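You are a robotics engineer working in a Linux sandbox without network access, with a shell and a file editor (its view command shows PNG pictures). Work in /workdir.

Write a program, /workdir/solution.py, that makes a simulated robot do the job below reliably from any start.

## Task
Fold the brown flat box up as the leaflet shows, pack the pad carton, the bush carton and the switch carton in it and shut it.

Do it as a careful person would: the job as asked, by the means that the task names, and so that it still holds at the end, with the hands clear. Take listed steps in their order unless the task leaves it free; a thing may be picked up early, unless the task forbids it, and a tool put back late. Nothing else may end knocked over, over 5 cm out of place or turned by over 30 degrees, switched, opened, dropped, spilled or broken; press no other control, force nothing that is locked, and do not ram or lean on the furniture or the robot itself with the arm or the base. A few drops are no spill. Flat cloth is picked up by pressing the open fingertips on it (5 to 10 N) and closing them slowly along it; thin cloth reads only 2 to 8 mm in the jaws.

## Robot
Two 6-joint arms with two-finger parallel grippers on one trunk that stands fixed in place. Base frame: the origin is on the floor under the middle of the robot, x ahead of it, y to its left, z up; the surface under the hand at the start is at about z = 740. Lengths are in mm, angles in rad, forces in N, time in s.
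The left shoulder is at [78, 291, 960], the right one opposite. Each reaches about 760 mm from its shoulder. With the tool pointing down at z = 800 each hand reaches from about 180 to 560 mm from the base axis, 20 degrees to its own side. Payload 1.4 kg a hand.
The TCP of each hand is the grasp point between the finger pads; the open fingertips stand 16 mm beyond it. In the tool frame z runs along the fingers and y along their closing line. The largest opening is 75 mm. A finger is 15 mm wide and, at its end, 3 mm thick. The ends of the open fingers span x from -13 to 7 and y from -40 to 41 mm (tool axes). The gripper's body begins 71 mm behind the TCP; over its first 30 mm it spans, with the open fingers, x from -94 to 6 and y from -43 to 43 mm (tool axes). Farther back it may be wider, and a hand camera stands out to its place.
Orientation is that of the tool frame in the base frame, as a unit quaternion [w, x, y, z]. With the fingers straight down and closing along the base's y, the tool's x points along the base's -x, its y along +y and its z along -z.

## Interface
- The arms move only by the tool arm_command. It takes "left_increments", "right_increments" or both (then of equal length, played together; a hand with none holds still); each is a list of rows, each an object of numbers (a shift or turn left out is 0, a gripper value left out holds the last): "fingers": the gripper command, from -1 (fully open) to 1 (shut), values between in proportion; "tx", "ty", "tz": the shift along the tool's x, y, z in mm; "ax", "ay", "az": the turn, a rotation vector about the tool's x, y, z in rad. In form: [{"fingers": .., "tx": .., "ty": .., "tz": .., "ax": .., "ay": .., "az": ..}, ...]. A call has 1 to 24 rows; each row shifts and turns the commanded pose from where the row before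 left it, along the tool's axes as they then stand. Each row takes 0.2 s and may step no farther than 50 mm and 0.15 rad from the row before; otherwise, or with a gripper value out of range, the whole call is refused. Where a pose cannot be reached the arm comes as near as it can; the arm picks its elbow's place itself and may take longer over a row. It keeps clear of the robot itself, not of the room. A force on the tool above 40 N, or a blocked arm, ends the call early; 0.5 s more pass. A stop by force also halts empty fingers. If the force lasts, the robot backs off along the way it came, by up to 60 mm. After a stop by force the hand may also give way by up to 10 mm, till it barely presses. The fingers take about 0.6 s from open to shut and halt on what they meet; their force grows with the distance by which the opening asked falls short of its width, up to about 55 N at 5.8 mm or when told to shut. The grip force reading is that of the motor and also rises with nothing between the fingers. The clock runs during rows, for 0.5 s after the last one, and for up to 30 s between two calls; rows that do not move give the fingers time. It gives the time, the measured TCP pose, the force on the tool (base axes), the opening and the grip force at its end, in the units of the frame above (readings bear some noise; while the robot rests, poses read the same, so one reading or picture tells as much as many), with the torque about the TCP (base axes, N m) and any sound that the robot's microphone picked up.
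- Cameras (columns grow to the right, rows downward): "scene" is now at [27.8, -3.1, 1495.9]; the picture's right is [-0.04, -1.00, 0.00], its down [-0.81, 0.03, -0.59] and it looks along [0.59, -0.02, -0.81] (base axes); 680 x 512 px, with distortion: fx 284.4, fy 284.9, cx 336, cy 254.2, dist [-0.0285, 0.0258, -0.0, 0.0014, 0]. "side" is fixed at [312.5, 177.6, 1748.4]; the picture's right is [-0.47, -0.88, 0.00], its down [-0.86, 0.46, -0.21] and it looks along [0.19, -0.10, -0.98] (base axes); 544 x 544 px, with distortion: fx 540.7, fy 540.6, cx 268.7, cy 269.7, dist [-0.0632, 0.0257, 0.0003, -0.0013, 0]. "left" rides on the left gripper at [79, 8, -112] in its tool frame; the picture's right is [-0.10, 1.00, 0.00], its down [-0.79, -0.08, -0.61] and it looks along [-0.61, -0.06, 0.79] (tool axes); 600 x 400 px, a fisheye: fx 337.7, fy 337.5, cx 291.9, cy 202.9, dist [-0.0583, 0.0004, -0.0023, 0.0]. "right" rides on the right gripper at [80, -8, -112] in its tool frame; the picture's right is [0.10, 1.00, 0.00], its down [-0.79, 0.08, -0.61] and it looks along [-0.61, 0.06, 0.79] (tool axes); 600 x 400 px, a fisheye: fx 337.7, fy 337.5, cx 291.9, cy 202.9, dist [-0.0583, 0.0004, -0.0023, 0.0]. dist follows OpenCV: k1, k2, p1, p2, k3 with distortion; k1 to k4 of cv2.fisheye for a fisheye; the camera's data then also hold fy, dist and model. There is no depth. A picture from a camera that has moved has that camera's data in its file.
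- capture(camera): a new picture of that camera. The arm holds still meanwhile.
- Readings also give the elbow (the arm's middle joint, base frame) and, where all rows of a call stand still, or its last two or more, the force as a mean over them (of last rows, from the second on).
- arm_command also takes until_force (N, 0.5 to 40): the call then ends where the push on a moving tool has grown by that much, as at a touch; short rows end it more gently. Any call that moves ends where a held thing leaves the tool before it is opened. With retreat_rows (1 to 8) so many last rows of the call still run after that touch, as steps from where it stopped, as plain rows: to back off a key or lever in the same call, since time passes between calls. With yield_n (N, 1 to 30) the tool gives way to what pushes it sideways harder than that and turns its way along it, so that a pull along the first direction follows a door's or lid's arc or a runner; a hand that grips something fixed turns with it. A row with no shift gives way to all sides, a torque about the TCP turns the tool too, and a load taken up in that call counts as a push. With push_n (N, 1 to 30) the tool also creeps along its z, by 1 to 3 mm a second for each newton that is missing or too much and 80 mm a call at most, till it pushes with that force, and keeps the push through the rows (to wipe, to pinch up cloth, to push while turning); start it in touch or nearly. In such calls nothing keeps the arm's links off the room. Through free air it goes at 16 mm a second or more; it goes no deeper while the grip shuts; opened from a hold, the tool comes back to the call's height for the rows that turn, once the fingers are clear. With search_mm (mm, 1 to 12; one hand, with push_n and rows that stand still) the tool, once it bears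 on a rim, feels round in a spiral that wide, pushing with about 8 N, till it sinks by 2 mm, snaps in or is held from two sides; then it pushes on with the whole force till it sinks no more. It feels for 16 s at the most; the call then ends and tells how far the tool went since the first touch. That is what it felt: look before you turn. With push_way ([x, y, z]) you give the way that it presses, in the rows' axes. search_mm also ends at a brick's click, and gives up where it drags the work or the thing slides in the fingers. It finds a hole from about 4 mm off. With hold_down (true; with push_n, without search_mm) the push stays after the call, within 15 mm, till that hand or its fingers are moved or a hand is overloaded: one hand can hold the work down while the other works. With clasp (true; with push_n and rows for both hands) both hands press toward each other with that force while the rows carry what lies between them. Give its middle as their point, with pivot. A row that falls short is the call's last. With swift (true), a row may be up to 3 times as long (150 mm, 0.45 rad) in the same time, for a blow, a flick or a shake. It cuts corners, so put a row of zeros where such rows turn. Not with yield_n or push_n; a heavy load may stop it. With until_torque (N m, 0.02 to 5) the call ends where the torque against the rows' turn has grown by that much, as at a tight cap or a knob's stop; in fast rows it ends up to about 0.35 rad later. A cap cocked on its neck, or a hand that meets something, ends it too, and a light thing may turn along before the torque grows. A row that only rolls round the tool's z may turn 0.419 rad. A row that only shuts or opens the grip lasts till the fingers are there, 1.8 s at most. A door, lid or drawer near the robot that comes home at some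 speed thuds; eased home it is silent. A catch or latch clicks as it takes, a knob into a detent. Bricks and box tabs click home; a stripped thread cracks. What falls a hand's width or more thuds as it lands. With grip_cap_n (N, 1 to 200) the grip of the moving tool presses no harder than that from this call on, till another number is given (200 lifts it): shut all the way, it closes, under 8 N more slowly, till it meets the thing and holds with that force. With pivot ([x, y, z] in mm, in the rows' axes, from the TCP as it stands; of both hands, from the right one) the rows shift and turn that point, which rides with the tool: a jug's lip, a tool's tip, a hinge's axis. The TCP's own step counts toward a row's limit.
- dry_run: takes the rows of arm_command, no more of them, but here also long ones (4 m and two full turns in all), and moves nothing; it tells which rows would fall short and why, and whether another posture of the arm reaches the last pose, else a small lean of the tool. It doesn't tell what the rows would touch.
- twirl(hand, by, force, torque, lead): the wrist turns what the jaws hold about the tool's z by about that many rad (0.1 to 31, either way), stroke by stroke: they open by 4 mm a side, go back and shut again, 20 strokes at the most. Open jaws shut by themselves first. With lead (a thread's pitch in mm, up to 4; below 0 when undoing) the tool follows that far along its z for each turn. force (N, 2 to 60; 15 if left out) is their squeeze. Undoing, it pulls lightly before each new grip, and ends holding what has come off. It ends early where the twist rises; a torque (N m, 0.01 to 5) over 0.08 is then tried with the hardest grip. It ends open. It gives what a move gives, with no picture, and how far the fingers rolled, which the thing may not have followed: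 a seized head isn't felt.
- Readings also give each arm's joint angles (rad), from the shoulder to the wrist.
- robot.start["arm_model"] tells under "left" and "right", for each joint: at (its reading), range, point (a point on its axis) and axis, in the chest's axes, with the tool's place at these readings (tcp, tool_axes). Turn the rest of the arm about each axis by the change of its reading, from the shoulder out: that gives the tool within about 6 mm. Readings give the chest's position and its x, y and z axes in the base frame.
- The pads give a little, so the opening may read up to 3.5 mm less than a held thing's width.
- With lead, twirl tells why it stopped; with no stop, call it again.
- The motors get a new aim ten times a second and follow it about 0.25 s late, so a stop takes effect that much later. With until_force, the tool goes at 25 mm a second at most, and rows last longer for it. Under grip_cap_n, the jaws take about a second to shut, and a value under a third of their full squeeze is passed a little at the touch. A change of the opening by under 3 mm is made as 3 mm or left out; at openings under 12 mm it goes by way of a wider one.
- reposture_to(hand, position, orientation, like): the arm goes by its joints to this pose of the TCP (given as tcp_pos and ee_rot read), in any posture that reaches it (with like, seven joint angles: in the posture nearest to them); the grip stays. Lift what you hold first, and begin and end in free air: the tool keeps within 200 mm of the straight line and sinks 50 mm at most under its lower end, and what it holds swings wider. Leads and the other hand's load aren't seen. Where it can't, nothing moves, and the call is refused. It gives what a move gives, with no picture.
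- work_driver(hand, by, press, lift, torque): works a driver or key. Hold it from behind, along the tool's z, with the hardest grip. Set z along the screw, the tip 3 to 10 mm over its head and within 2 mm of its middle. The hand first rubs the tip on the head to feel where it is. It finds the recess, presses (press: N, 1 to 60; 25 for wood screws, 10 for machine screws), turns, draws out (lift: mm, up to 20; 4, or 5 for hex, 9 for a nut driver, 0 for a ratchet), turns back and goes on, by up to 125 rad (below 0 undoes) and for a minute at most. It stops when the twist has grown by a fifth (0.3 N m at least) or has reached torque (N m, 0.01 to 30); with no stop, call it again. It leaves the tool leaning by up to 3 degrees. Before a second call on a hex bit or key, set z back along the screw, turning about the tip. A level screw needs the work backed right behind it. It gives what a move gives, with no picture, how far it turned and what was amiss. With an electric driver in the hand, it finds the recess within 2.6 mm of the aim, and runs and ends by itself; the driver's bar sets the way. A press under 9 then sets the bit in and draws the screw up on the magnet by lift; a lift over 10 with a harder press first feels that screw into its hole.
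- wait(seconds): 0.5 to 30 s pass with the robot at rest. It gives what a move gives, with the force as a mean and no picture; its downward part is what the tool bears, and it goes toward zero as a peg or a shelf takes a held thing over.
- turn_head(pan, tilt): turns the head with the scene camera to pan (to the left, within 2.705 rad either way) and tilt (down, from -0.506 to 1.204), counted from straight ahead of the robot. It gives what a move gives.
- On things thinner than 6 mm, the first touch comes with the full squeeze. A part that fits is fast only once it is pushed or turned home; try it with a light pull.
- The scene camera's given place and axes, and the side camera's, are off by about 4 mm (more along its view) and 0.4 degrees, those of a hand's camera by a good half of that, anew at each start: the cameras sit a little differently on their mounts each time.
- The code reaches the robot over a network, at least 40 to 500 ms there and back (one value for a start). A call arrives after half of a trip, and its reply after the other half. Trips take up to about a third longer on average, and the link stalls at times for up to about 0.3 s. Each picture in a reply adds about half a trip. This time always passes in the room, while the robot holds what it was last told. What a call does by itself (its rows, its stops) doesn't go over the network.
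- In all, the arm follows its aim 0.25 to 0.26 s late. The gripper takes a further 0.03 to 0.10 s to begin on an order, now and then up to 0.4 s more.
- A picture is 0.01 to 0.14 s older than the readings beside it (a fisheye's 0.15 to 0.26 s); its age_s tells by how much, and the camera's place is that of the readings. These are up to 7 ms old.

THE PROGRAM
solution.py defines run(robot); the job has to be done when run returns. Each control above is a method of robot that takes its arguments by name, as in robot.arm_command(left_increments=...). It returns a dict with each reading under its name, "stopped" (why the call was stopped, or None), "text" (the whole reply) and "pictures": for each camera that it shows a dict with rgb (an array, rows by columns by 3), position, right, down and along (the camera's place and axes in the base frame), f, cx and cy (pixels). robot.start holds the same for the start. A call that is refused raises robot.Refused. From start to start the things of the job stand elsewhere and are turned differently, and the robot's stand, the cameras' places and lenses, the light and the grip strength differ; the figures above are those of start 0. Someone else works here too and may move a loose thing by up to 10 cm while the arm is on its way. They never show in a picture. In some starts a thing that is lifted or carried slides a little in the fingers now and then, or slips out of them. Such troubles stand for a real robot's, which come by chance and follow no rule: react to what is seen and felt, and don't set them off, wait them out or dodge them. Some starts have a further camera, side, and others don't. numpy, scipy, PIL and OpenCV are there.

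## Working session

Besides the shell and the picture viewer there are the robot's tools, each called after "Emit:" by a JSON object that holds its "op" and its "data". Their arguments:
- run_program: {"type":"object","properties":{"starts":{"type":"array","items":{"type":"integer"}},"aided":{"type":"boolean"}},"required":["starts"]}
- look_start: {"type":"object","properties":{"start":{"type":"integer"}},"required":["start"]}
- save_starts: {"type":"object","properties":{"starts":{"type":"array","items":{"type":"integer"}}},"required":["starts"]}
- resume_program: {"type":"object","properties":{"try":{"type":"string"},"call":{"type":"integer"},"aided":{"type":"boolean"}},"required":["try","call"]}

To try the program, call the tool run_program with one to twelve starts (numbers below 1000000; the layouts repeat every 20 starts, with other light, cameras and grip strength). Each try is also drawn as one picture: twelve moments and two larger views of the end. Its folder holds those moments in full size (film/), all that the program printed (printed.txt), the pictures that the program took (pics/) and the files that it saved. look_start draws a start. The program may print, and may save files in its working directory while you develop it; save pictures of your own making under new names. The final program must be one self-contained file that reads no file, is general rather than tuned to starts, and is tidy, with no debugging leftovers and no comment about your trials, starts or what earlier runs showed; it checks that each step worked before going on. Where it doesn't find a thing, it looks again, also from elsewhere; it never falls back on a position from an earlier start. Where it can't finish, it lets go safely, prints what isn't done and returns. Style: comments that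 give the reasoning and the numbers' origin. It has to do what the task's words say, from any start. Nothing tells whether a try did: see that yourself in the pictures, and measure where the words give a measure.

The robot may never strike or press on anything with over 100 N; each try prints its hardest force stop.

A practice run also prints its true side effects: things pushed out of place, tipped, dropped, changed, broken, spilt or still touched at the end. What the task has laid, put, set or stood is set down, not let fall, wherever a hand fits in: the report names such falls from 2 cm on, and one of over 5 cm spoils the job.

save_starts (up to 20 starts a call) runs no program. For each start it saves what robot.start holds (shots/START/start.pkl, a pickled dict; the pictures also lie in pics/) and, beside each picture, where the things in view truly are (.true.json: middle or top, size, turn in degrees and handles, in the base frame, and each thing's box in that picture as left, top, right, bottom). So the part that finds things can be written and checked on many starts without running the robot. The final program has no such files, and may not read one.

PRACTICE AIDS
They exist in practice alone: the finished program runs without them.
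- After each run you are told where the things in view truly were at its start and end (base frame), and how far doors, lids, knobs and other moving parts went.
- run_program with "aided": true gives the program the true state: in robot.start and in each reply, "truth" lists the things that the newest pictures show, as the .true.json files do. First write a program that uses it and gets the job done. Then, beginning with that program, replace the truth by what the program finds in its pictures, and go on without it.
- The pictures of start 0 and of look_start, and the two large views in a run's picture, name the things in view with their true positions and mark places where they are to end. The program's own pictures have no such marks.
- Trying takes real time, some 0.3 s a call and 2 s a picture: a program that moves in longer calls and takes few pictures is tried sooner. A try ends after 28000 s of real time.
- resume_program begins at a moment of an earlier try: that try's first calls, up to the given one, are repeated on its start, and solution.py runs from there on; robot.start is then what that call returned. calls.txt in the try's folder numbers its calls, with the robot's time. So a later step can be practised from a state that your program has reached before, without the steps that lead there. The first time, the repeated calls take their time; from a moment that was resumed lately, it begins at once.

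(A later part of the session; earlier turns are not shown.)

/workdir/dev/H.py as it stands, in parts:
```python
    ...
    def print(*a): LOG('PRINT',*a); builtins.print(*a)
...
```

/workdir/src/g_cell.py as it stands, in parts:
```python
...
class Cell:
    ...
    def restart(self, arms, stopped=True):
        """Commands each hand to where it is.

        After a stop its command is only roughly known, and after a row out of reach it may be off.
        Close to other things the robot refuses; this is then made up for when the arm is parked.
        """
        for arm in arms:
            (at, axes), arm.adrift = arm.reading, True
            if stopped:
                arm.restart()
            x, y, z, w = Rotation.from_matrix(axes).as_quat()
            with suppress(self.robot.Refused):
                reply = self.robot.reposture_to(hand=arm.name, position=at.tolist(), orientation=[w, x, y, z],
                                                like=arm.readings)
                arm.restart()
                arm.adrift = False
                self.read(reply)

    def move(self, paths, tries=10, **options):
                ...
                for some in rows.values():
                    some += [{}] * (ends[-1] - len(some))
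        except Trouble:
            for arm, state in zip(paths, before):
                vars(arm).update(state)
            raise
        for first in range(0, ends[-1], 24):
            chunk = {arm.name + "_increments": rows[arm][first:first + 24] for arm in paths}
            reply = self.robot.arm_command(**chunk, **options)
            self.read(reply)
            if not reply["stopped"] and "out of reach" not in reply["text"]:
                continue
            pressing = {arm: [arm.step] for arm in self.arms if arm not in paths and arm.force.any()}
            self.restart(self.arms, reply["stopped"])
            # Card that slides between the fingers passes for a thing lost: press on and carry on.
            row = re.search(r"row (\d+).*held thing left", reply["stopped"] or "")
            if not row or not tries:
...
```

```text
truly, at the start (base frame, mm): brown flat box middle [443.0, 50.0, 741.0], turned 158.0 degrees; pad carton middle [398.0, 358.0, 748.0], turned 176.0 degrees; brown flat box inside top [442.0, 49.0, 743.0], turned 158.0 degrees; bush carton middle [504.0, -366.0, 750.0], turned -2.0 degrees; switch carton middle [586.0, -403.0, 751.0], turned 154.0 degrees; brown flat box lid flap middle [341.0, -207.0, 741.0], turned to 0.0 degrees (shut 90.0, open 0.0); brown flat box right side middle [325.0, 97.0, 741.0], turned to 0.0 degrees (shut 90.0, open 0.0); brown flat box lid middle [373.0, -126.0, 741.0], turned to -0.0 degrees (shut 90.0, open 0.0); brown flat box right front ear middle [361.0, 188.0, 741.0], turned to -0.0 degrees (shut 90.0, open 0.0); brown flat box right back ear middle [289.0, 7.0, 741.0], turned to 0.0 degrees (shut 90.0, open 0.0); brown flat box right lid wing middle [264.0, -86.0, 741.0], turned to 0.0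 degrees (shut 90.0, open 0.0); brown flat box left lid wing middle [480.0, -171.0, 741.0], turned to 0.0 degrees (shut 90.0, open 0.0); brown flat box front wall middle [479.0, 141.0, 741.0], turned to -0.0 degrees (shut 90.0, open 0.0); brown flat box back wall middle [407.0, -40.0, 741.0], turned to -0.0 degrees (shut 90.0, open 0.0); brown flat box wall top middle [489.0, 168.0, 741.0], turned to -0.0 degrees (shut 90.0, open 0.0); brown flat box inner wall middle [500.0, 194.0, 741.0], turned to -0.0 degrees (shut 90.0, open 0.0)
truly, at the end (base frame, mm): brown flat box middle [402.0, 1.0, 741.0], turned -180.0 degrees; pad carton middle [401.0, -2.0, 751.0], turned 90.0 degrees; brown flat box inside top [402.0, -1.0, 743.0], turned -180.0 degrees; bush carton middle [459.0, 0.0, 753.0], turned 91.0 degrees; switch carton middle [342.0, -3.0, 754.0], turned -90.0 degrees; brown flat box wall top middle [402.0, 70.0, 793.0], turned to 81.4 degrees (shut 90.0, open 0.0); brown flat box right back ear middle [330.0, -67.0, 766.0], turned to 90.2 degrees (shut 90.0, open 0.0); brown flat box front wall middle [402.0, 73.0, 767.0], turned to 89.5 degrees (shut 90.0, open 0.0); brown flat box back wall middle [403.0, -72.0, 767.0], turned to 87.7 degrees (shut 90.0, open 0.0); brown flat box inner wall middle [402.0, 66.0, 768.0], turned to 97.7 degrees (shut 90.0, open 0.0); brown flat box lid flap middle [402.0, 61.0, 767.0], turned to 85.7 degrees (shut 90.0, open 0.0); brown flat box left front ear middle [474.0, 70.0, 766.0], turned to 89.6 degrees (shut 90.0, open 0.0); brown flat box left back ear middle [475.0, -67.0, 766.0], turned to 90.0 degrees (shut 90.0, open 0.0)
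truly, parts that move: brown flat box lid flap turns from 90 (shut) to 0 (open) degrees: 0 at the start, -19.6 to 124.9 on the way, 85.7 at the end; brown flat box right side turns from 90 (shut) to 0 (open) degrees: 0 at the start, 0 to 156.5 on the way, 91 at the end; brown flat box lid turns from 90 (shut) to 0 (open) degrees: -0 at the start, -1.8 to 94 on the way, 94 at the end; brown flat box right front ear turns from 90 (shut) to 0 (open) degrees: -0 at the start, -64.1 to 164.1 on the way, 89.6 at the end; brown flat box right back ear turns from 90 (shut) to 0 (open) degrees: 0 at the start, -64.1 to 157.7 on the way, 90.2 at the end; brown flat box right lid wing turns from 90 (shut) to 0 (open) degrees: 0 at the start, 0 to 156.9 on the way, 92.6 at the end; brown flat box left lid wing turns from 90 (shut) to 0 (open) degrees: 0 at the start, 0 to 155.9 on the way, 93.1 at the end; brown flat box front wall turns from 90 (shut) to 0 (open) degrees: -0 at the start, -9.3 to 90.7 on the way, 89.5 at the end
The box is folded, packed and shut.

start 1031: the program ran to its end; ended at 1122 s after 542 calls; force stops 0; side effects: none; picture: runs/121_start1031/film.png
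truly, at the start (base frame, mm): brown flat box middle [356.0, 7.0, 741.0], turned 39.0 degrees; pad carton middle [311.0, 376.0, 748.0], turned 164.0 degrees; brown flat box inside top [355.0, 8.0, 743.0], turned 39.0 degrees; bush carton middle [397.0, -226.0, 750.0], turned -14.0 degrees; switch carton middle [510.0, -332.0, 751.0], turned 177.0 degrees; brown flat box back wall middle [295.0, 82.0, 741.0], turned to -0.0 degrees (shut 90.0, open 0.0); brown flat box right back ear middle [393.0, 162.0, 741.0], turned to 0.0 degrees (shut 90.0, open 0.0); brown flat box lid middle [236.0, 153.0, 741.0], turned to -0.0 degrees (shut 90.0, open 0.0); brown flat box left front ear middle [320.0, -149.0, 741.0], turned to -0.0 degrees (shut 90.0, open 0.0); brown flat box right side middle [455.0, 87.0, 741.0], turned to 0.0 degrees (shut 90.0, open 0.0); brown flat box right lid wing middle [324.0, 229.0, 741.0], turned to 0.0 degrees (shut 90.0, open 0.0); brown flat box left side middle [258.0, -74.0, 741.0], turned to 0.0 degrees (shut 90.0, open 0.0); brown flat box left back ear middle [197.0, 1.0, 741.0], turned to 0.0 degrees (shut 90.0, open 0.0); brown flat box front wall middle [418.0, -68.0, 741.0], turned to -0.0 degrees (shut 90.0, open 0.0); brown flat box left lid wing middle [144.0, 82.0, 741.0], turned to 0.0 degrees (shut 90.0, open 0.0); brown flat box wall top middle [436.0, -91.0, 741.0], turned to -0.0 degrees (shut 90.0, open 0.0)
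truly, at the end (base frame, mm): brown flat box middle [371.0, -4.0, 741.0], turned 0.0 degrees; brown flat box inside top [371.0, -2.0, 743.0], turned 0.0 degrees; switch carton middle [311.0, 1.0, 754.0], turned -90.0 degrees; brown flat box wall top middle [371.0, -72.0, 793.0], turned to 81.1 degrees (shut 90.0, open 0.0); brown flat box left front ear middle [299.0, -72.0, 767.0], turned to 89.6 degrees (shut 90.0, open 0.0); brown flat box left back ear middle [299.0, 65.0, 767.0], turned to 90.6 degrees (shut 90.0, open 0.0); brown flat box front wall middle [371.0, -75.0, 767.0], turned to 89.5 degrees (shut 90.0, open 0.0); brown flat box back wall middle [371.0, 69.0, 767.0], turned to 87.7 degrees (shut 90.0, open 0.0); brown flat box inner wall middle [371.0, -68.0, 768.0], turned to 98.0 degrees (shut 90.0, open 0.0); brown flat box lid flap middle [371.0, -64.0, 768.0], turned to 86.2 degrees (shut 90.0, open 0.0); brown flat box right front ear middle [442.0, -72.0, 766.0], turned to 89.6 degrees (shut 90.0, open 0.0)
truly, parts that move: brown flat box back wall turns from 90 (shut) to 0 (open) degrees: -0 at the start, -10.6 to 90.5 on the way, 87.7 at the end; brown flat box right back ear turns from 90 (shut) to 0 (open) degrees: 0 at the start, -75.7 to 154.3 on the way, 90.6 at the end; brown flat box lid turns from 90 (shut) to 0 (open) degrees: -0 at the start, -1.9 to 93.6 on the way, 93.6 at the end; brown flat box left front ear turns from 90 (shut) to 0 (open) degrees: -0 at the start, -52.7 to 165.8 on the way, 89.6 at the end; brown flat box right side turns from 90 (shut) to 0 (open) degrees: 0 at the start, 0 to 160.1 on the way, 91.4 at the end; brown flat box right lid wing turns from 90 (shut) to 0 (open) degrees: 0 at the start, 0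 to 157.2 on the way, 92.9 at the end; brown flat box left side turns from 90 (shut) to 0 (open) degrees: 0 at the start, 0 to 153 on the way, 91 at the end; brown flat box left back ear turns from 90 (shut) to 0 (open) degrees: 0 at the start, -52.7 to 158.5 on the way, 90.6 at the end
pack the pad carton: the pad carton slipped out of the fingers
pack the pad carton: the pad carton does not lie in the box
The box is folded, packed and shut.

start 1033: the program ran to its end; ended at 1033 s after 509 calls; force stops 0; side effects: none; picture: runs/121_start1033/film.png
truly, at the start (base frame, mm): brown flat box middle [374.0, 34.0, 741.0], turned 172.0 degrees; pad carton middle [377.0, 341.0, 748.0], turned -11.0 degrees; brown flat box inside top [374.0, 32.0, 743.0], turned 172.0 degrees; bush carton middle [601.0, -307.0, 750.0], turned 54.0 degrees; switch carton middle [410.0, -372.0, 751.0], turned -56.0 degrees; brown flat box lid flap middle [335.0, -240.0, 741.0], turned to 0.0 degrees (shut 90.0, open 0.0); brown flat box lid middle [348.0, -153.0, 741.0], turned to -0.0 degrees (shut 90.0, open 0.0); brown flat box front wall middle [388.0, 130.0, 741.0], turned to -0.0 degrees (shut 90.0, open 0.0); brown flat box right front ear middle [262.0, 148.0, 741.0], turned to -0.0 degrees (shut 90.0, open 0.0); brown flat box right side middle [248.0, 52.0, 741.0], turned to 0.0 degrees (shut 90.0, open 0.0); brown flat box wall top middle [392.0, 159.0, 741.0], turned to -0.0 degrees (shut 90.0, open 0.0); brown flat box inner wall middle [396.0, 187.0, 741.0], turned to -0.0 degrees (shut 90.0, open 0.0); brown flat box right lid wing middle [232.0, -140.0, 741.0], turned to 0.0 degrees (shut 90.0, open 0.0); brown flat box left lid wing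 middle [462.0, -173.0, 741.0], turned to 0.0 degrees (shut 90.0, open 0.0); brown flat box back wall middle [360.0, -62.0, 741.0], turned to -0.0 degrees (shut 90.0, open 0.0); brown flat box right back ear middle [235.0, -44.0, 741.0], turned to 0.0 degrees (shut 90.0, open 0.0)
truly, at the end (base frame, mm): brown flat box middle [365.0, -3.0, 741.0], turned 180.0 degrees; pad carton middle [365.0, -7.0, 751.0], turned -91.0 degrees; brown flat box inside top [365.0, -5.0, 743.0], turned 180.0 degrees; bush carton middle [420.0, -11.0, 753.0], turned 90.0 degrees; switch carton middle [305.0, -7.0, 754.0], turned 90.0 degrees; brown flat box wall top middle [365.0, 65.0, 793.0], turned to 84.2 degrees (shut 90.0, open 0.0); brown flat box right back ear middle [292.0, -71.0, 767.0], turned to 89.9 degrees (shut 90.0, open 0.0); brown flat box back wall middle [365.0, -76.0, 767.0], turned to 87.6 degrees (shut 90.0, open 0.0); brown flat box front wall middle [365.0, 68.0, 767.0], turned to 89.5 degrees (shut 90.0, open 0.0); brown flat box inner wall middle [365.0, 61.0, 768.0], turned to 95.0 degrees (shut 90.0, open 0.0); brown flat box lid flap middle [365.0, 57.0, 769.0], turned to 86.3 degrees (shut 90.0, open 0.0); brown flat box left front ear middle [437.0, 65.0, 766.0], turned to 89.6 degrees (shut 90.0, open 0.0); brown flat box left back ear middle [437.0, -72.0, 766.0], turned to 90.2 degrees (shut 90.0, open 0.0)
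truly, parts that move: brown flat box lid flap turns from 90 (shut) to 0 (open) degrees: 0 at the start, -19.6 to 122.9 on the way, 86.3 at the end; brown flat box lid turns from 90 (shut) to 0 (open) degrees: -0 at the start, -1.2 to 93.4 on the way, 93.4 at the end; brown flat box front wall turns from 90 (shut) to 0 (open) degrees: -0 at the start, -7.8 to 90.7 on the way, 89.5 at the end; brown flat box right front ear turns from 90 (shut) to 0 (open) degrees: -0 at the start, -27.9 to 166.1 on the way, 89.6 at the end; brown flat box right side turns from 90 (shut) to 0 (open) degrees: 0 at the start, 0 to 146.7 on the way, 90.3 at the end; brown flat box wall top turns from 90 (shut) to 0 (open) degrees: -0 at the start, -0.2 to 98.6 on the way, 84.2 at the end; brown flat box inner wall turns from 90 (shut) to 0 (open) degrees: -0 at the start, -0 to 110.3 on the way, 95 at the end; brown flat box right lid wing turns from 90 (shut) to 0 (open) degrees: 0 at the start, 0 to 156.1 on the way, 93 at the end
The box is folded, packed and shut.

start 1035: the program ran to its end; ended at 1122 s after 538 calls; force stops 0; side effects: none; picture: runs/121_start1035/film.png
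truly, at the start (base frame, mm): brown flat box middle [280.0, 196.0, 741.0], turned -157.0 degrees; pad carton middle [397.0, 462.0, 748.0], turned 147.0 degrees; brown flat box inside top [280.0, 195.0, 743.0], turned -157.0 degrees; bush carton middle [590.0, -127.0, 750.0], turned 112.0 degrees; switch carton middle [402.0, -322.0, 751.0], turned 45.0 degrees; brown flat box left side middle [397.0, 247.0, 741.0], turned to 0.0 degrees (shut 90.0, open 0.0); brown flat box front wall middle [241.0, 286.0, 741.0], turned to -0.0 degrees (shut 90.0, open 0.0); brown flat box left front ear middle [358.0, 336.0, 741.0], turned to -0.0 degrees (shut 90.0, open 0.0); brown flat box back wall middle [318.0, 107.0, 741.0], turned to -0.0 degrees (shut 90.0, open 0.0); brown flat box wall top middle [230.0, 312.0, 741.0], turned to -0.0 degrees (shut 90.0, open 0.0); brown flat box left back ear middle [435.0, 158.0, 741.0], turned to 0.0 degrees (shut 90.0, open 0.0); brown flat box inner wall middle [219.0, 338.0, 741.0], turned to -0.0 degrees (shut 90.0, open 0.0); brown flat box right side middle [163.0, 146.0, 741.0], turned to 0.0 degrees (shut 90.0, open 0.0); brown flat box right front ear middle [125.0, 236.0, 741.0], turned to -0.0 degrees (shut 90.0, open 0.0); brown flat box lid middle [354.0, 23.0, 741.0], turned to -0.0 degrees (shut 90.0, open 0.0); brown flat box right back ear middle [201.0, 57.0, 741.0], turned to 0.0 degrees (shut 90.0, open 0.0)
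truly, at the end (base frame, mm): brown flat box middle [369.0, -1.0, 741.0], turned -179.0 degrees; pad carton middle [366.0, -6.0, 751.0], turned 91.0 degrees; brown flat box inside top [369.0, -2.0, 743.0], turned -179.0 degrees; bush carton middle [429.0, -2.0, 753.0], turned -89.0 degrees; switch carton middle [313.0, 3.0, 754.0], turned -88.0 degrees; brown flat box wall top middle [368.0, 68.0, 793.0], turned to 82.0 degrees (shut 90.0, open 0.0); brown flat box right back ear middle [297.0, -69.0, 767.0], turned to 91.7 degrees (shut 90.0, open 0.0); brown flat box back wall middle [370.0, -73.0, 767.0], turned to 87.8 degrees (shut 90.0, open 0.0); brown flat box front wall middle [368.0, 71.0, 767.0], turned to 89.5 degrees (shut 90.0, open 0.0); brown flat box inner wall middle [368.0, 64.0, 768.0], turned to 97.1 degrees (shut 90.0, open 0.0); brown flat box lid flap middle [368.0, 60.0, 769.0], turned to 86.5 degrees (shut 90.0, open 0.0); brown flat box left back ear middle [442.0, -67.0, 766.0], turned to 91.3 degrees (shut 90.0, open 0.0); brown flat box left front ear middle [439.0, 69.0, 766.0], turned to 89.6 degrees (shut 90.0, open 0.0)
truly, parts that move: brown flat box left side turns from 90 (shut) to 0 (open) degrees: 0 at the start, 0 to 159.9 on the way, 91.3 at the end; brown flat box front wall turns from 90 (shut) to 0 (open) degrees: -0 at the start, -6.4 to 90.6 on the way, 89.5 at the end; brown flat box left front ear turns from 90 (shut) to 0 (open) degrees: -0 at the start, -75.4 to 157.6 on the way, 89.6 at the end; brown flat box back wall turns from 90 (shut) to 0 (open) degrees: -0 at the start, -9.6 to 90.5 on the way, 87.8 at the end; brown flat box wall top turns from 90 (shut) to 0 (open) degrees: -0 at the start, -0.2 to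 98.8 on the way, 82 at the end; brown flat box left back ear turns from 90 (shut) to 0 (open) degrees: 0 at the start, -75.4 to 156.5 on the way, 91.3 at the end; brown flat box inner wall turns from 90 (shut) to 0 (open) degrees: -0 at the start, -0 to 116 on the way, 97.1 at the end; brown flat box right side turns from 90 (shut) to 0 (open) degrees: 0 at the start, 0 to 149.9 on the way, 90.2 at the end
The box is folded, packed and shut.
```

```bash
cd /workdir; grep -n "def " src/i_fold.py src/h_moves.py; sed -n '/^def roll_front/,$p' src/i_fold.py | head -0; python3 - <<'E'
import glob,cv2,numpy as np
rows=[]
for s in (1024,1031):
    fs=sorted(glob.glob(f'/workdir/runs/121_start{s}/pics/*_scene.png'))
    rows.append(np.hstack([cv2.imread(f)[230:400,230:460] for f in fs[-12::2]]))
cv2.imwrite('/tmp/o1.png',np.vstack(rows))
E
```

```text
src/i_fold.py:9:def is_folded(cell, crease):
src/i_fold.py:13:def check_creases(cell, creases, *groups):
src/i_fold.py:21:def work_places(cell):
src/i_fold.py:32:def overfold_side(cell, sweep, start, top):
src/i_fold.py:37:    def on_pad(angle):
src/i_fold.py:40:    def push(angle):
src/i_fold.py:57:    def tip(angle, torque, turn=90):
src/i_fold.py:75:def fold_side(cell, which):
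src/i_fold.py:107:def fold_ears(cell, sy):
src/i_fold.py:136:    def __init__(self, cell):
src/i_fold.py:139:    def step(self, out, up, slant, opening, force_out=0.0, force_up=0.0, outer=True, depth=0.0):
src/i_fold.py:145:    def under_edge(self, angle, force=0.0, gap=0.0):
src/i_fold.py:150:    def behind_wall(self, angle, force=0.0, gap=0.0):
src/i_fold.py:154:    def astride(self, *row, gap=0.0, depth=31.0):
src/i_fold.py:158:    def squeeze(self, force, slant, down=0.0, depth=31.0):
src/i_fold.py:163:def bend_strip(cell, wall, start):
src/i_fold.py:174:def raise_bent_strip(cell, wall, start):
src/i_fold.py:181:def seat_tabs(cell, wall):
src/i_fold.py:203:def fold_front(cell):
src/i_fold.py:226:def check_front(cell):
src/i_fold.py:243:    def __init__(self, cell):
src/i_fold.py:251:    def step(self, **changes):
src/i_fold.py:256:    def moved(self, turn, pivot, shift=ZERO, **changes):
src/i_fold.py:259:    def press(self):
src/i_fold.py:262:    def carry(self, goal):
src/i_fold.py:274:    def let_go(self):
src/i_fold.py:283:    def __init__(self, cell):
src/i_fold.py:286:    def angles(self):
src/i_fold.py:289:    def expect(self, *angles):
src/i_fold.py:293:    def along(self, back, lid, length=133.0):
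src/i_fold.py:296:    def by_flap(self, back, lid, flap, opening=0, pull=0.0, lift=0.0, out=18.0, shift=ZERO):
src/i_fold.py:303:    def take_flap(self, *angles, shift=ZERO):
src/i_fold.py:309:    def leave_flap(self, *angles):
src/i_fold.py:321:def is_raised(cell):
src/i_fold.py:326:def tip_up_flap(cell, handle, lid):
src/i_fold.py:330:    def tipped(angle):
src/i_fold.py:342:def raise_back(cell):
src/i_fold.py:364:def check_back(cell):
src/i_fold.py:370:def fold_wings(cell):
src/i_fold.py:383:def fold_flap(cell):
src/i_fold.py:401:def packing_place(cell):
src/i_fold.py:406:def put_box_back(cell):
src/h_moves.py:10:def springback(top):
src/h_moves.py:18:    def __init__(self, cell, x, y, out):
src/h_moves.py:22:    def hinge(self):
src/h_moves.py:25:    def way(self, angle=0.0):
src/h_moves.py:28:    def plane(self, out, up):
src/h_moves.py:31:    def at(self, radius, angle):
src/h_moves.py:35:    def polar(self, point):
src/h_moves.py:41:    def hand(self, slant, camera=-AHEAD, pitch=0.0):
src/h_moves.py:45:    def fingertip(self, axes, opening, outer=True):
src/h_moves.py:49:    def pad_corner(self, axes, opening):
src/h_moves.py:62:    def __init__(self, cell, arm, crease, axes, point, extra=0.0):
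src/h_moves.py:67:    def step(self, at, force=None, speed=120, opening=None):
src/h_moves.py:70:    def reached(self):
src/h_moves.py:73:    def keep_track(self):
src/h_moves.py:77:    def to(self, angle, at, force, gain):
src/h_moves.py:88:    def __init__(self, cell, arm, spot, axes, opening, height=CARD):
src/h_moves.py:93:    def step(self, height=0.0, **changes):
src/h_moves.py:96:    def press(self, force, sideways=ZERO):
src/h_moves.py:99:    def leave(self):
src/h_moves.py:104:def stance(cell, heading, pitch):
src/h_moves.py:109:def lowest_corner(axes, opening):
src/h_moves.py:115:def touch_bench(cell, arm, step, opening):
src/h_moves.py:125:def flick(cell, crease, axes, opening, width, push, angles, hold):
src/h_moves.py:135:    def edge(beyond=0.0, height=0.0):
src/h_moves.py:138:    def lift(push, angles, rest):
src/h_moves.py:139:        def force(angle):
src/h_moves.py:178:def roll_over(cell, arm, name, root, out, along, radius, top, seconds, pitches=(0,)):
src/h_moves.py:184:    def frame():
src/h_moves.py:188:    def step(angle, opening, back=0.0, roll=None, speed=100):
src/h_moves.py:193:    def reaches(angle):
src/h_moves.py:228:def drag_spots(cell, goal):
src/h_moves.py:230:    def fits(arm, spot):
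src/h_moves.py:242:def drag_step(arm, place, spot, shift=ZERO, **changes):
src/h_moves.py:248:def drag(cell, goal):
src/h_moves.py:254:    def each(steps):
src/h_moves.py:257:    def step(arm, share, shift=ZERO, **changes):
src/h_moves.py:269:    def pull(arm, share):
src/h_moves.py:289:def lies_at(cell, goal, shift, turn):
src/h_moves.py:294:def bring(cell, goal):
```

View /tmp/o1.png

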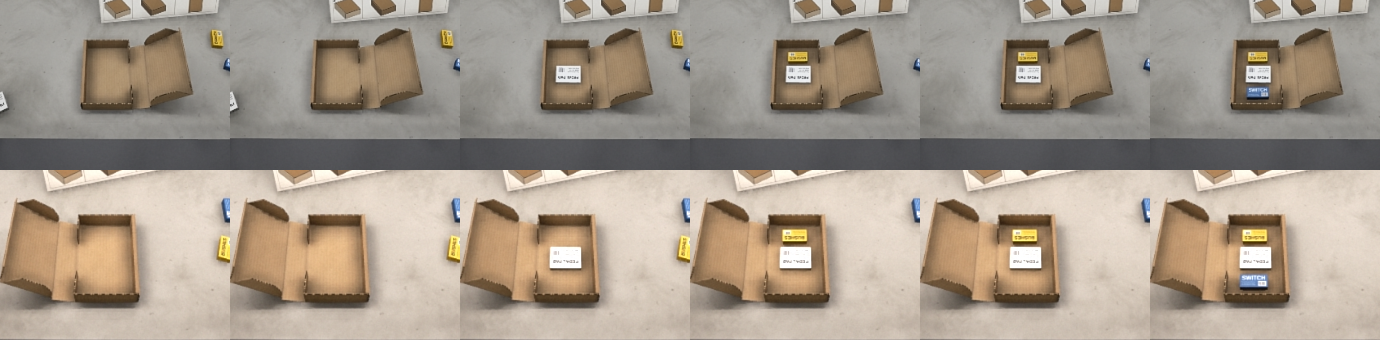

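View /workdir/runs/121_start1027/film.png

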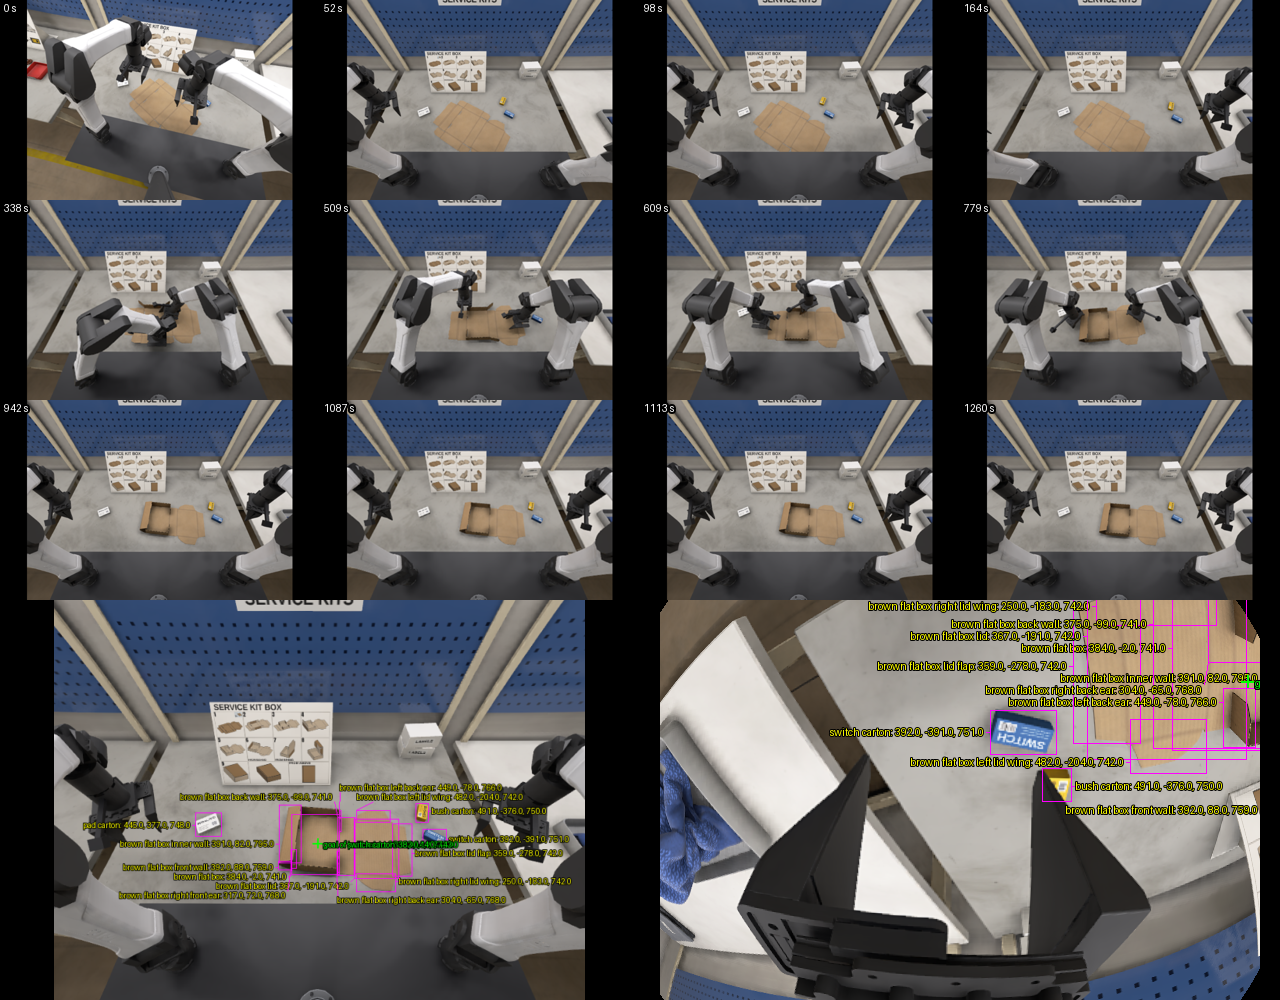

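```bash
cd /workdir; sed -n 128,240p src/i_fold.py; sed -n 56,102p src/h_moves.py;  sed -n 226,306p src/h_moves.py
```

```text
    # First the inner fingertip bends the inner wall down.
    BEND = [(0, 84, 20, 4, -2, 0), (-10, 84, 25, 44, -3, -1), (-20, 75, 30, 46, -3, -3),
            (-24, 63, 35, 44, -1, -5), (-23, 52, 35, 38, 0, -8)]
    # Then the hand rights itself about the outer fingertip, which keeps the front wall upright.
    PIVOT = [(37, 45, -3, -7), (30, 42, -3, -6), (23, 39, -4, -5), (12, 34, -5, -4), (0, 29, -6, -3)]
    # It leans on inward, so that the inner fingertip lifts the tabs over the floor as it shuts.
    TUCK = [(-8, 30, -5, -1), (-15, 32, -4, 0), (-15, 26, -4, 0), (-15, 21, -4, 0)]

    def __init__(self, cell):
        super().__init__(cell, 0, -71.5, (0, -1))

    def step(self, out, up, slant, opening, force_out=0.0, force_up=0.0, outer=True, depth=0.0):
        axes = self.hand(slant)
        point = self.fingertip(axes, opening, outer) - UP * depth
        return Step(self.hinge + self.plane(out, up), axes, point, opening,
                    self.plane(force_out, force_up), 60 if outer else 100)

    def under_edge(self, angle, force=0.0, gap=0.0):
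        """The flat strip's edge lies on the back of the shut fingers, 22 mm above their end."""
        cos, sin = np.cos(angle * DEG), np.sin(angle * DEG)
        return self.step(106 * cos + 0.5 + gap, 106 * sin - 20.7, 20, 4, -force * sin, force * cos, False)

    def behind_wall(self, angle, force=0.0, gap=0.0):
        """The outer fingertip on the wall. The inner one is over the strip, however that is bent."""
        return self.step(30 * np.cos(angle * DEG) + CARD / 2 + gap, 30 * np.sin(angle * DEG), 60, 55, -force)

    def astride(self, *row, gap=0.0, depth=31.0):
        """The outer finger's pad on the upright wall's top edge."""
        return self.step(CARD / 2 + gap, 52.5, *row, depth=depth)

    def squeeze(self, force, slant, down=0.0, depth=31.0):
        step = replace(self.astride(slant, 10 - slant / 2, -4, -down, depth=depth), opening=0)
        self.cell.go(self.cell.front, step, step, grip_cap_n=force)


def bend_strip(cell, wall, start):
    """Raises the flat strip from this angle and bends its top. The fingers need a call for each row."""
    arm = cell.front
    cell.go(arm, wall.step(112, 80, 10, 40, outer=False), wall.under_edge(start + 20, gap=30),
            wall.under_edge(start, gap=10), wall.under_edge(start),
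            *[wall.under_edge(*row) for row in ((35, 0.8), (50, 1.3), (65, 1.5), (80, 1.6))
              if row[0] > start])
    for row in wall.BEND:
        cell.go(arm, wall.step(*row, outer=False))


def raise_bent_strip(cell, wall, start):
    arm, far = cell.front, wall.behind_wall(start, gap=70)
    cell.go(arm, arm.off(far, UP * 80), far, wall.behind_wall(start, gap=8),
            *[wall.behind_wall(angle, 2.5) for angle in (65, 78, 90) if angle > start],
            wall.step(CARD / 2, 25, 48, 50, -3, -3))


def seat_tabs(cell, wall):
    arm = cell.front
    for row in wall.PIVOT:
        cell.go(arm, wall.step(CARD / 2, 23, *row))
    for depth, force in ((31, 35), (35, 45), (35, 55)):
        for row in wall.TUCK:
            cell.go(arm, wall.astride(*row, depth=depth))
        cell.grip(arm, wall.astride(-15, 17, -4, depth=depth), force, 5)
        # Over their slots the tabs leave the slanted jaws 14 mm open. Else they have stuck on the
        # floor, and righting the hand in a firm grip shears the inner wall up and frees them.
        for slant, widest in ((-10, 15.5), (-5, 13.5)):
            if arm.opening < widest:
                break
            wall.squeeze(55, slant, depth=depth)
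        # In a light grip, the top's spring and a push down take them home.
        for slant, down in ((-8, 3), (0, 6), (0, 11), (0, 18), (0, 0)):
            if down < 10 or (arm.opening < 12 and (down < 15 or cell.clicks < 2)):
                wall.squeeze(10, slant, down, depth)
        if cell.clicks >= 2:
            break


def fold_front(cell):
    if cell.clicks:
        return
    arm, wall = cell.front, FrontWall(cell)
    angle, bent = cell.belief.angle("front"), cell.belief.angle("top") + cell.belief.angle("inner")
    bring(cell, work_places(cell)["front"])
    hold = Hold(cell, cell.back, (0, 30), cell.back.easy_axes(cell.at(0, 30), 22, -62), 0)
    if angle + bent / 2 < 14:
        # Front wall, top and inner wall rise as one strip, as the innermost crease takes most torque.
        start = flick(cell, wall, wall.hand(6), 40, 105.5, 4, (6, 14, 24, 32, 40, 48, 55), hold)
        bend_strip(cell, wall, start - 3)
    else:
        cell.look(cell.back)
        hold.press(16)
        if bent < 35:
            bend_strip(cell, wall, angle + bent / 2 - 3)
        else:
            raise_bent_strip(cell, wall, angle)
    seat_tabs(cell, wall)
    cell.go(arm, *[wall.astride(0, 30, gap=10)] * 2, wall.step(11, 90, 0, 30), grip_cap_n=200)
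    hold.leave()


def check_front(cell):
    """The tabs click as they go home. Without that the wall springs back out."""
    if not cell.clicks:
        cell.inspect(STRIP)
        raise Trouble("the tabs have not clicked home")
    # Once home, they square the sides and the ears, too.
    for name in [*STRIP, ("side", 1), ("side", -1), ("ear", 1, -1), ("ear", -1, -1)]:
        cell.belief.expect(name, {"top": 83, "inner": 97}.get(name, 90), 0.5)
    cell.park()
    cell.survey()


# ---------------------------------------------------------------- folding the lid

class Handle:
    """Leads a fingertip round a crease.

    The arm gives by several mm a newton, so what the tip lags tells how much force was missing,
    and that is added for the next step.
    """

    def __init__(self, cell, arm, crease, axes, point, extra=0.0):
        self.cell, self.arm, self.crease, self.axes, self.point = cell, arm, crease, axes, point
        self.extra = vec(extra, 0)  # along the arc and along the crease
        self.along, self.aside = np.cross(UP, crease.way()), 0.0

    def step(self, at, force=None, speed=120, opening=None):
        return Step(at, self.axes, self.point, opening, force, speed)

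    def reached(self):
        return self.crease.polar(self.arm.where(self.point))

    def keep_track(self):
        """Stays at the place along the crease where the finger is, as sliding on would cost grip."""
        self.aside = (self.arm.where(self.point) - self.crease.hinge) @ self.along

    def to(self, angle, at, force, gain):
        ways, at = np.array([self.crease.way(angle + 90), self.along]), at + self.aside * self.along
        self.cell.go(self.arm, self.step(at, force + self.extra @ ways))
        lag = ways @ (at - self.arm.where(self.point))
        self.extra = self.extra + gain * lag / [self.arm.give(way, self.point) for way in ways]
        return lag[0]


class Hold:
    """A hand that hovers over the card, and then presses it onto the bench with its fingertips."""

    def __init__(self, cell, arm, spot, axes, opening, height=CARD):
        self.cell, self.arm, self.spot, self.height = cell, arm, spot, height
        self.pose = Step(ZERO, axes, lowest_corner(axes, 0) * (1, 0, 1), opening)
        cell.go(arm, arm.off(self.step(), -90 * axes[:, 2]), self.step(8))

    def step(self, height=0.0, **changes):
        return replace(self.pose, at=self.cell.at(*self.spot, self.height + height), **changes)

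    def press(self, force, sideways=ZERO):
        self.cell.go(self.arm, self.step(speed=30), self.step(force=sideways - UP * force, speed=60))

    def leave(self):
        self.cell.go(self.arm, self.step(speed=60), self.step(15, speed=60),
                     self.arm.off(self.step(), -90 * self.pose.axes[:, 2]))



def drag_spots(cell, goal):
    """For each arm a spot on the flat ends of the blank that it can press all the way to the goal."""
    def fits(arm, spot):
        ends = [drag_step(arm, place, spot).at for place in (cell.belief.mean[:3], goal)]
        return all(at[0] > max(cell.bench_edge + 15, 250) and 240 < np.linalg.norm((at - arm.foot)[:2]) < 530
                   for at in ends)

    # Far apart, the two fingers turn the blank best.
    lines = {cell.front: (-155, -100, -40), cell.back: (275, 225, 170)}
    spots = {arm: next((spot[::-1] for spot in itertools.product(ys, (0, 40, -40, 70, -70))
                        if fits(arm, spot[::-1])), None) for arm, ys in lines.items()}
    return {arm: spot for arm, spot in spots.items() if spot}


def drag_step(arm, place, spot, shift=ZERO, **changes):
    at = vec(*place[:2], TABLE + CARD) + rot(UP * place[2]) @ vec(*spot, 0)
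    tilt = np.clip((np.linalg.norm((at - arm.foot)[:2]) - 430) / 4.3, 0, 30)  # upright, it reaches 485 mm
    return Step(at + shift, arm.easy_axes(at, tilt, 30), **changes)


def drag(cell, goal):
    """Slides the blank under both hands' fingertips. Their pads grip it better than the bench does."""
    spots, press = drag_spots(cell, goal), -9 * UP
    if not spots:
        raise Trouble("the blank is out of reach")

    def each(steps):
        cell.move({arm: steps(arm) for arm in spots})

    def step(arm, share, shift=ZERO, **changes):
        return drag_step(arm, start + change * share, spots[arm], shift, **changes)

    start, change = cell.belief.mean[:3].copy(), 0
    each(lambda arm: [step(arm, 0, UP * 100, opening=0, speed=FAST)])
    cell.look(next(iter(spots)))
    start = cell.belief.mean[:3].copy()
    change = np.r_[goal[:2] - start[:2], wrap(goal[2] - start[2])]
    each(lambda arm: [step(arm, 0, UP * 12), step(arm, 0, speed=30), step(arm, 0, force=press, speed=60)])
    landed = {arm: (arm.where() - step(arm, 0).at) * (1, 1, 0) for arm in spots}
    count = 1 + int(max(np.linalg.norm(step(arm, 1).at - step(arm, 0).at) for arm in spots) / 12)

    def pull(arm, share):
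        """Too little for the bench's friction of 0.45, so that the blank never runs past its goal."""
        return 0.35 * 9 * unit(step(arm, share).at - step(arm, share - 1 / count).at + 1e-6)

    each(lambda arm: [step(arm, share, landed[arm], force=press + pull(arm, share), speed=70)
                      for share in np.arange(1, count + 1) / count])
    pulls = {arm: pull(arm, 1) for arm in spots}
    for _ in range(4):
        short = {arm: (step(arm, 1, landed[arm]).at - arm.where()) * (1, 1, 0) for arm in spots}
        if max(map(np.linalg.norm, short.values())) < 4:
            break
        pulls = {arm: pulls[arm] + short[arm] / 8 for arm in spots}  # the arms give 8 mm a newton
        each(lambda arm: [step(arm, 1, landed[arm], force=press + pulls[arm], speed=20)])
    end = {arm: (arm.where() - step(arm, 1).at) * (1, 1, 0) for arm in spots}
    each(lambda arm: [step(arm, 1, end[arm], force=press), step(arm, 1, end[arm], speed=60),
                      step(arm, 1, end[arm] + UP * 15, speed=60), step(arm, 1, UP * 130)])
    cell.belief.mean[:3] = start + change
    cell.belief.shaken(10, 3)


def lies_at(cell, goal, shift, turn):
    place = cell.belief.mean[:3]
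    return np.linalg.norm(place[:2] - goal[:2]) < shift and abs(wrap(place[2] - goal[2])) < turn * DEG


def bring(cell, goal):
    """Drags the blank till it lies within 10 mm and 3 degrees of the goal."""
    for _ in range(4):
        if lies_at(cell, goal, 10, 3):
            return
        drag(cell, goal)
        if not all([cell.sees_box(arm) for arm in cell.arms]):
            cell.park()
            cell.survey()
    if not lies_at(cell, goal, 15, 5):
        raise Trouble("the blank does not follow the fingers")
```

```bash
cd /workdir; awk '$2>700 && $2<960' runs/121_start1027/calls.txt | sed 's/arm_command/A/;s/capture/C/;s/reposture_to/R/;s/wait/W/;s/ s / /' | tr '\n' ';'; ls runs/121_start1027/pics/*.png | xargs -n1 basename | awk -F_ '$1>380 && $1<520' | tr '\n' ' '
```

```text
326 701.1 A;327 702.3 A;328 703.6 A;329 705.3 A;330 707.0 A;331 708.0 R;332 709.1 R;333 711.1 A;334 712.6 A;335 714.1 A;336 715.1 R;337 716.1 R;338 718.2 A;339 719.6 A;340 721.4 A;341 722.7 A;342 724.2 A;343 725.7 A;344 727.3 A;345 728.9 R;346 730.0 R;347 731.8 A;348 736.0 A;349 737.1 R;350 738.1 R;351 738.4 C;352 741.6 A;353 742.9 W;354 743.2 C;355 745.9 A;356 750.2 A;357 751.5 W;358 752.8 W;359 753.1 C;360 757.4 A;361 766.5 A;362 769.0 A;363 770.6 A;364 774.7 A;365 776.0 W;366 776.3 C;367 779.0 A;368 782.4 A;369 783.9 A;370 785.4 A;371 786.6 A;372 788.7 A;373 792.0 A;374 793.3 W;375 793.6 C;376 795.3 W;377 795.6 C;378 799.8 A;379 800.1 C;380 804.3 A;381 805.6 W;382 806.0 C;383 808.7 A;384 811.0 A;385 812.5 A;386 814.2 A;387 815.2 R;388 816.2 R;389 819.1 A;390 822.2 A;391 826.1 A;392 827.2 A;393 827.5 C;394 831.1 A;395 832.4 W;396 832.7 C;397 836.2 A;398 839.9 A;399 841.2 W;400 841.5 C;401 845.3 A;402 855.0 A;403 857.5 A;404 859.1 A;405 862.9 A;406 864.2 W;407 864.5 C;408 867.3 A;409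 869.2 A;410 871.2 A;411 872.3 R;412 873.4 R;413 876.3 A;414 879.4 A;415 883.3 A;416 884.3 A;417 884.6 C;418 888.3 A;419 889.6 W;420 889.9 C;421 893.3 A;422 897.0 A;423 898.4 W;424 898.7 C;425 902.6 A;426 911.6 A;427 914.1 A;428 915.6 A;429 919.4 A;430 920.7 W;431 921.0 C;432 923.9 A;433 925.8 A;434 927.2 A;435 928.5 A;436 929.5 A;437 930.5 A;438 934.1 A;439 935.4 W;440 935.7 C;441 937.4 W;442 937.7 C;443 942.0 A;444 942.4 C;445 946.5 A;446 947.8 W;447 949.1 W;448 949.5 C;449 952.2 A;450 954.2 A;451 955.6 A;452 956.8 A;453 958.0 A;454 959.0 A;401_scene.png 404_left.png 409_right.png 416_left.png 426_left.png 428_right.png 430_scene.png 433_left.png 444_scene.png 447_left.png 451_right.png 458_left.png 469_scene.png 472_left.png 476_right.png 483_left.png 493_left.png 495_right.png 497_scene.png 501_left.png 510_left.png 512_right.png 514_scene.png 517_left.png 
```

```bash
cd /workdir; awk '$2>610 && $2<702' runs/121_start1027/calls.txt | sed 's/arm_command/A/;s/capture/C/;s/reposture_to/R/;s/wait/W/;s/ s / /' | tr '\n' ';'; python3 - <<'E'
import glob,cv2,numpy as np
r='/workdir/runs/121_start1027/'
fs=[f for f in sorted(glob.glob(r+'pics/*.png')) if 395<int(f.split('/')[-1][:3])<470]
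print([f.split('/')[-1] for f in fs])
t=[]
for f in fs[:12]:
    im=cv2.imread(f)
    im=cv2.resize(im[250:410,210:450],(480,320)) if 'scene' in f else cv2.resize(im,(480,320))
    cv2.putText(im,f.split('/')[-1],(5,20),0,0.6,(0,0,255),2); t.append(im)
t+= [t[0]*0]*(12-len(t))
cv2.imwrite('/tmp/o1.png',np.vstack([np.hstack(t[i:i+3]) for i in range(0,12,3)]))
E
```

```text
276 613.9 A;277 616.5 A;278 619.5 A;279 619.8 C;280 623.9 A;281 625.2 W;282 625.5 C;283 629.4 A;284 632.7 A;285 634.0 W;286 634.3 C;287 637.8 A;288 643.9 A;289 645.2 W;290 645.6 C;291 648.4 A;292 649.6 A;293 650.9 A;294 651.9 A;295 652.9 A;296 656.0 A;297 657.3 W;298 657.6 C;299 659.3 W;300 659.6 C;301 663.5 A;302 667.0 A;303 668.3 W;304 668.6 C;305 670.4 A;306 672.6 A;307 674.7 A;308 675.7 A;309 676.8 A;310 678.3 A;311 679.7 A;312 681.8 A;313 682.9 A;314 684.0 A;315 685.0 A;316 686.0 A;317 687.0 A;318 688.1 A;319 689.1 A;320 690.7 A;321 694.9 A;322 695.9 A;323 697.4 A;324 698.5 A;325 700.0 A;326 701.1 A;['401_scene.png', '404_left.png', '409_right.png', '416_left.png', '426_left.png', '428_right.png', '430_scene.png', '433_left.png', '444_scene.png', '447_left.png', '451_right.png', '458_left.png', '469_scene.png']
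```

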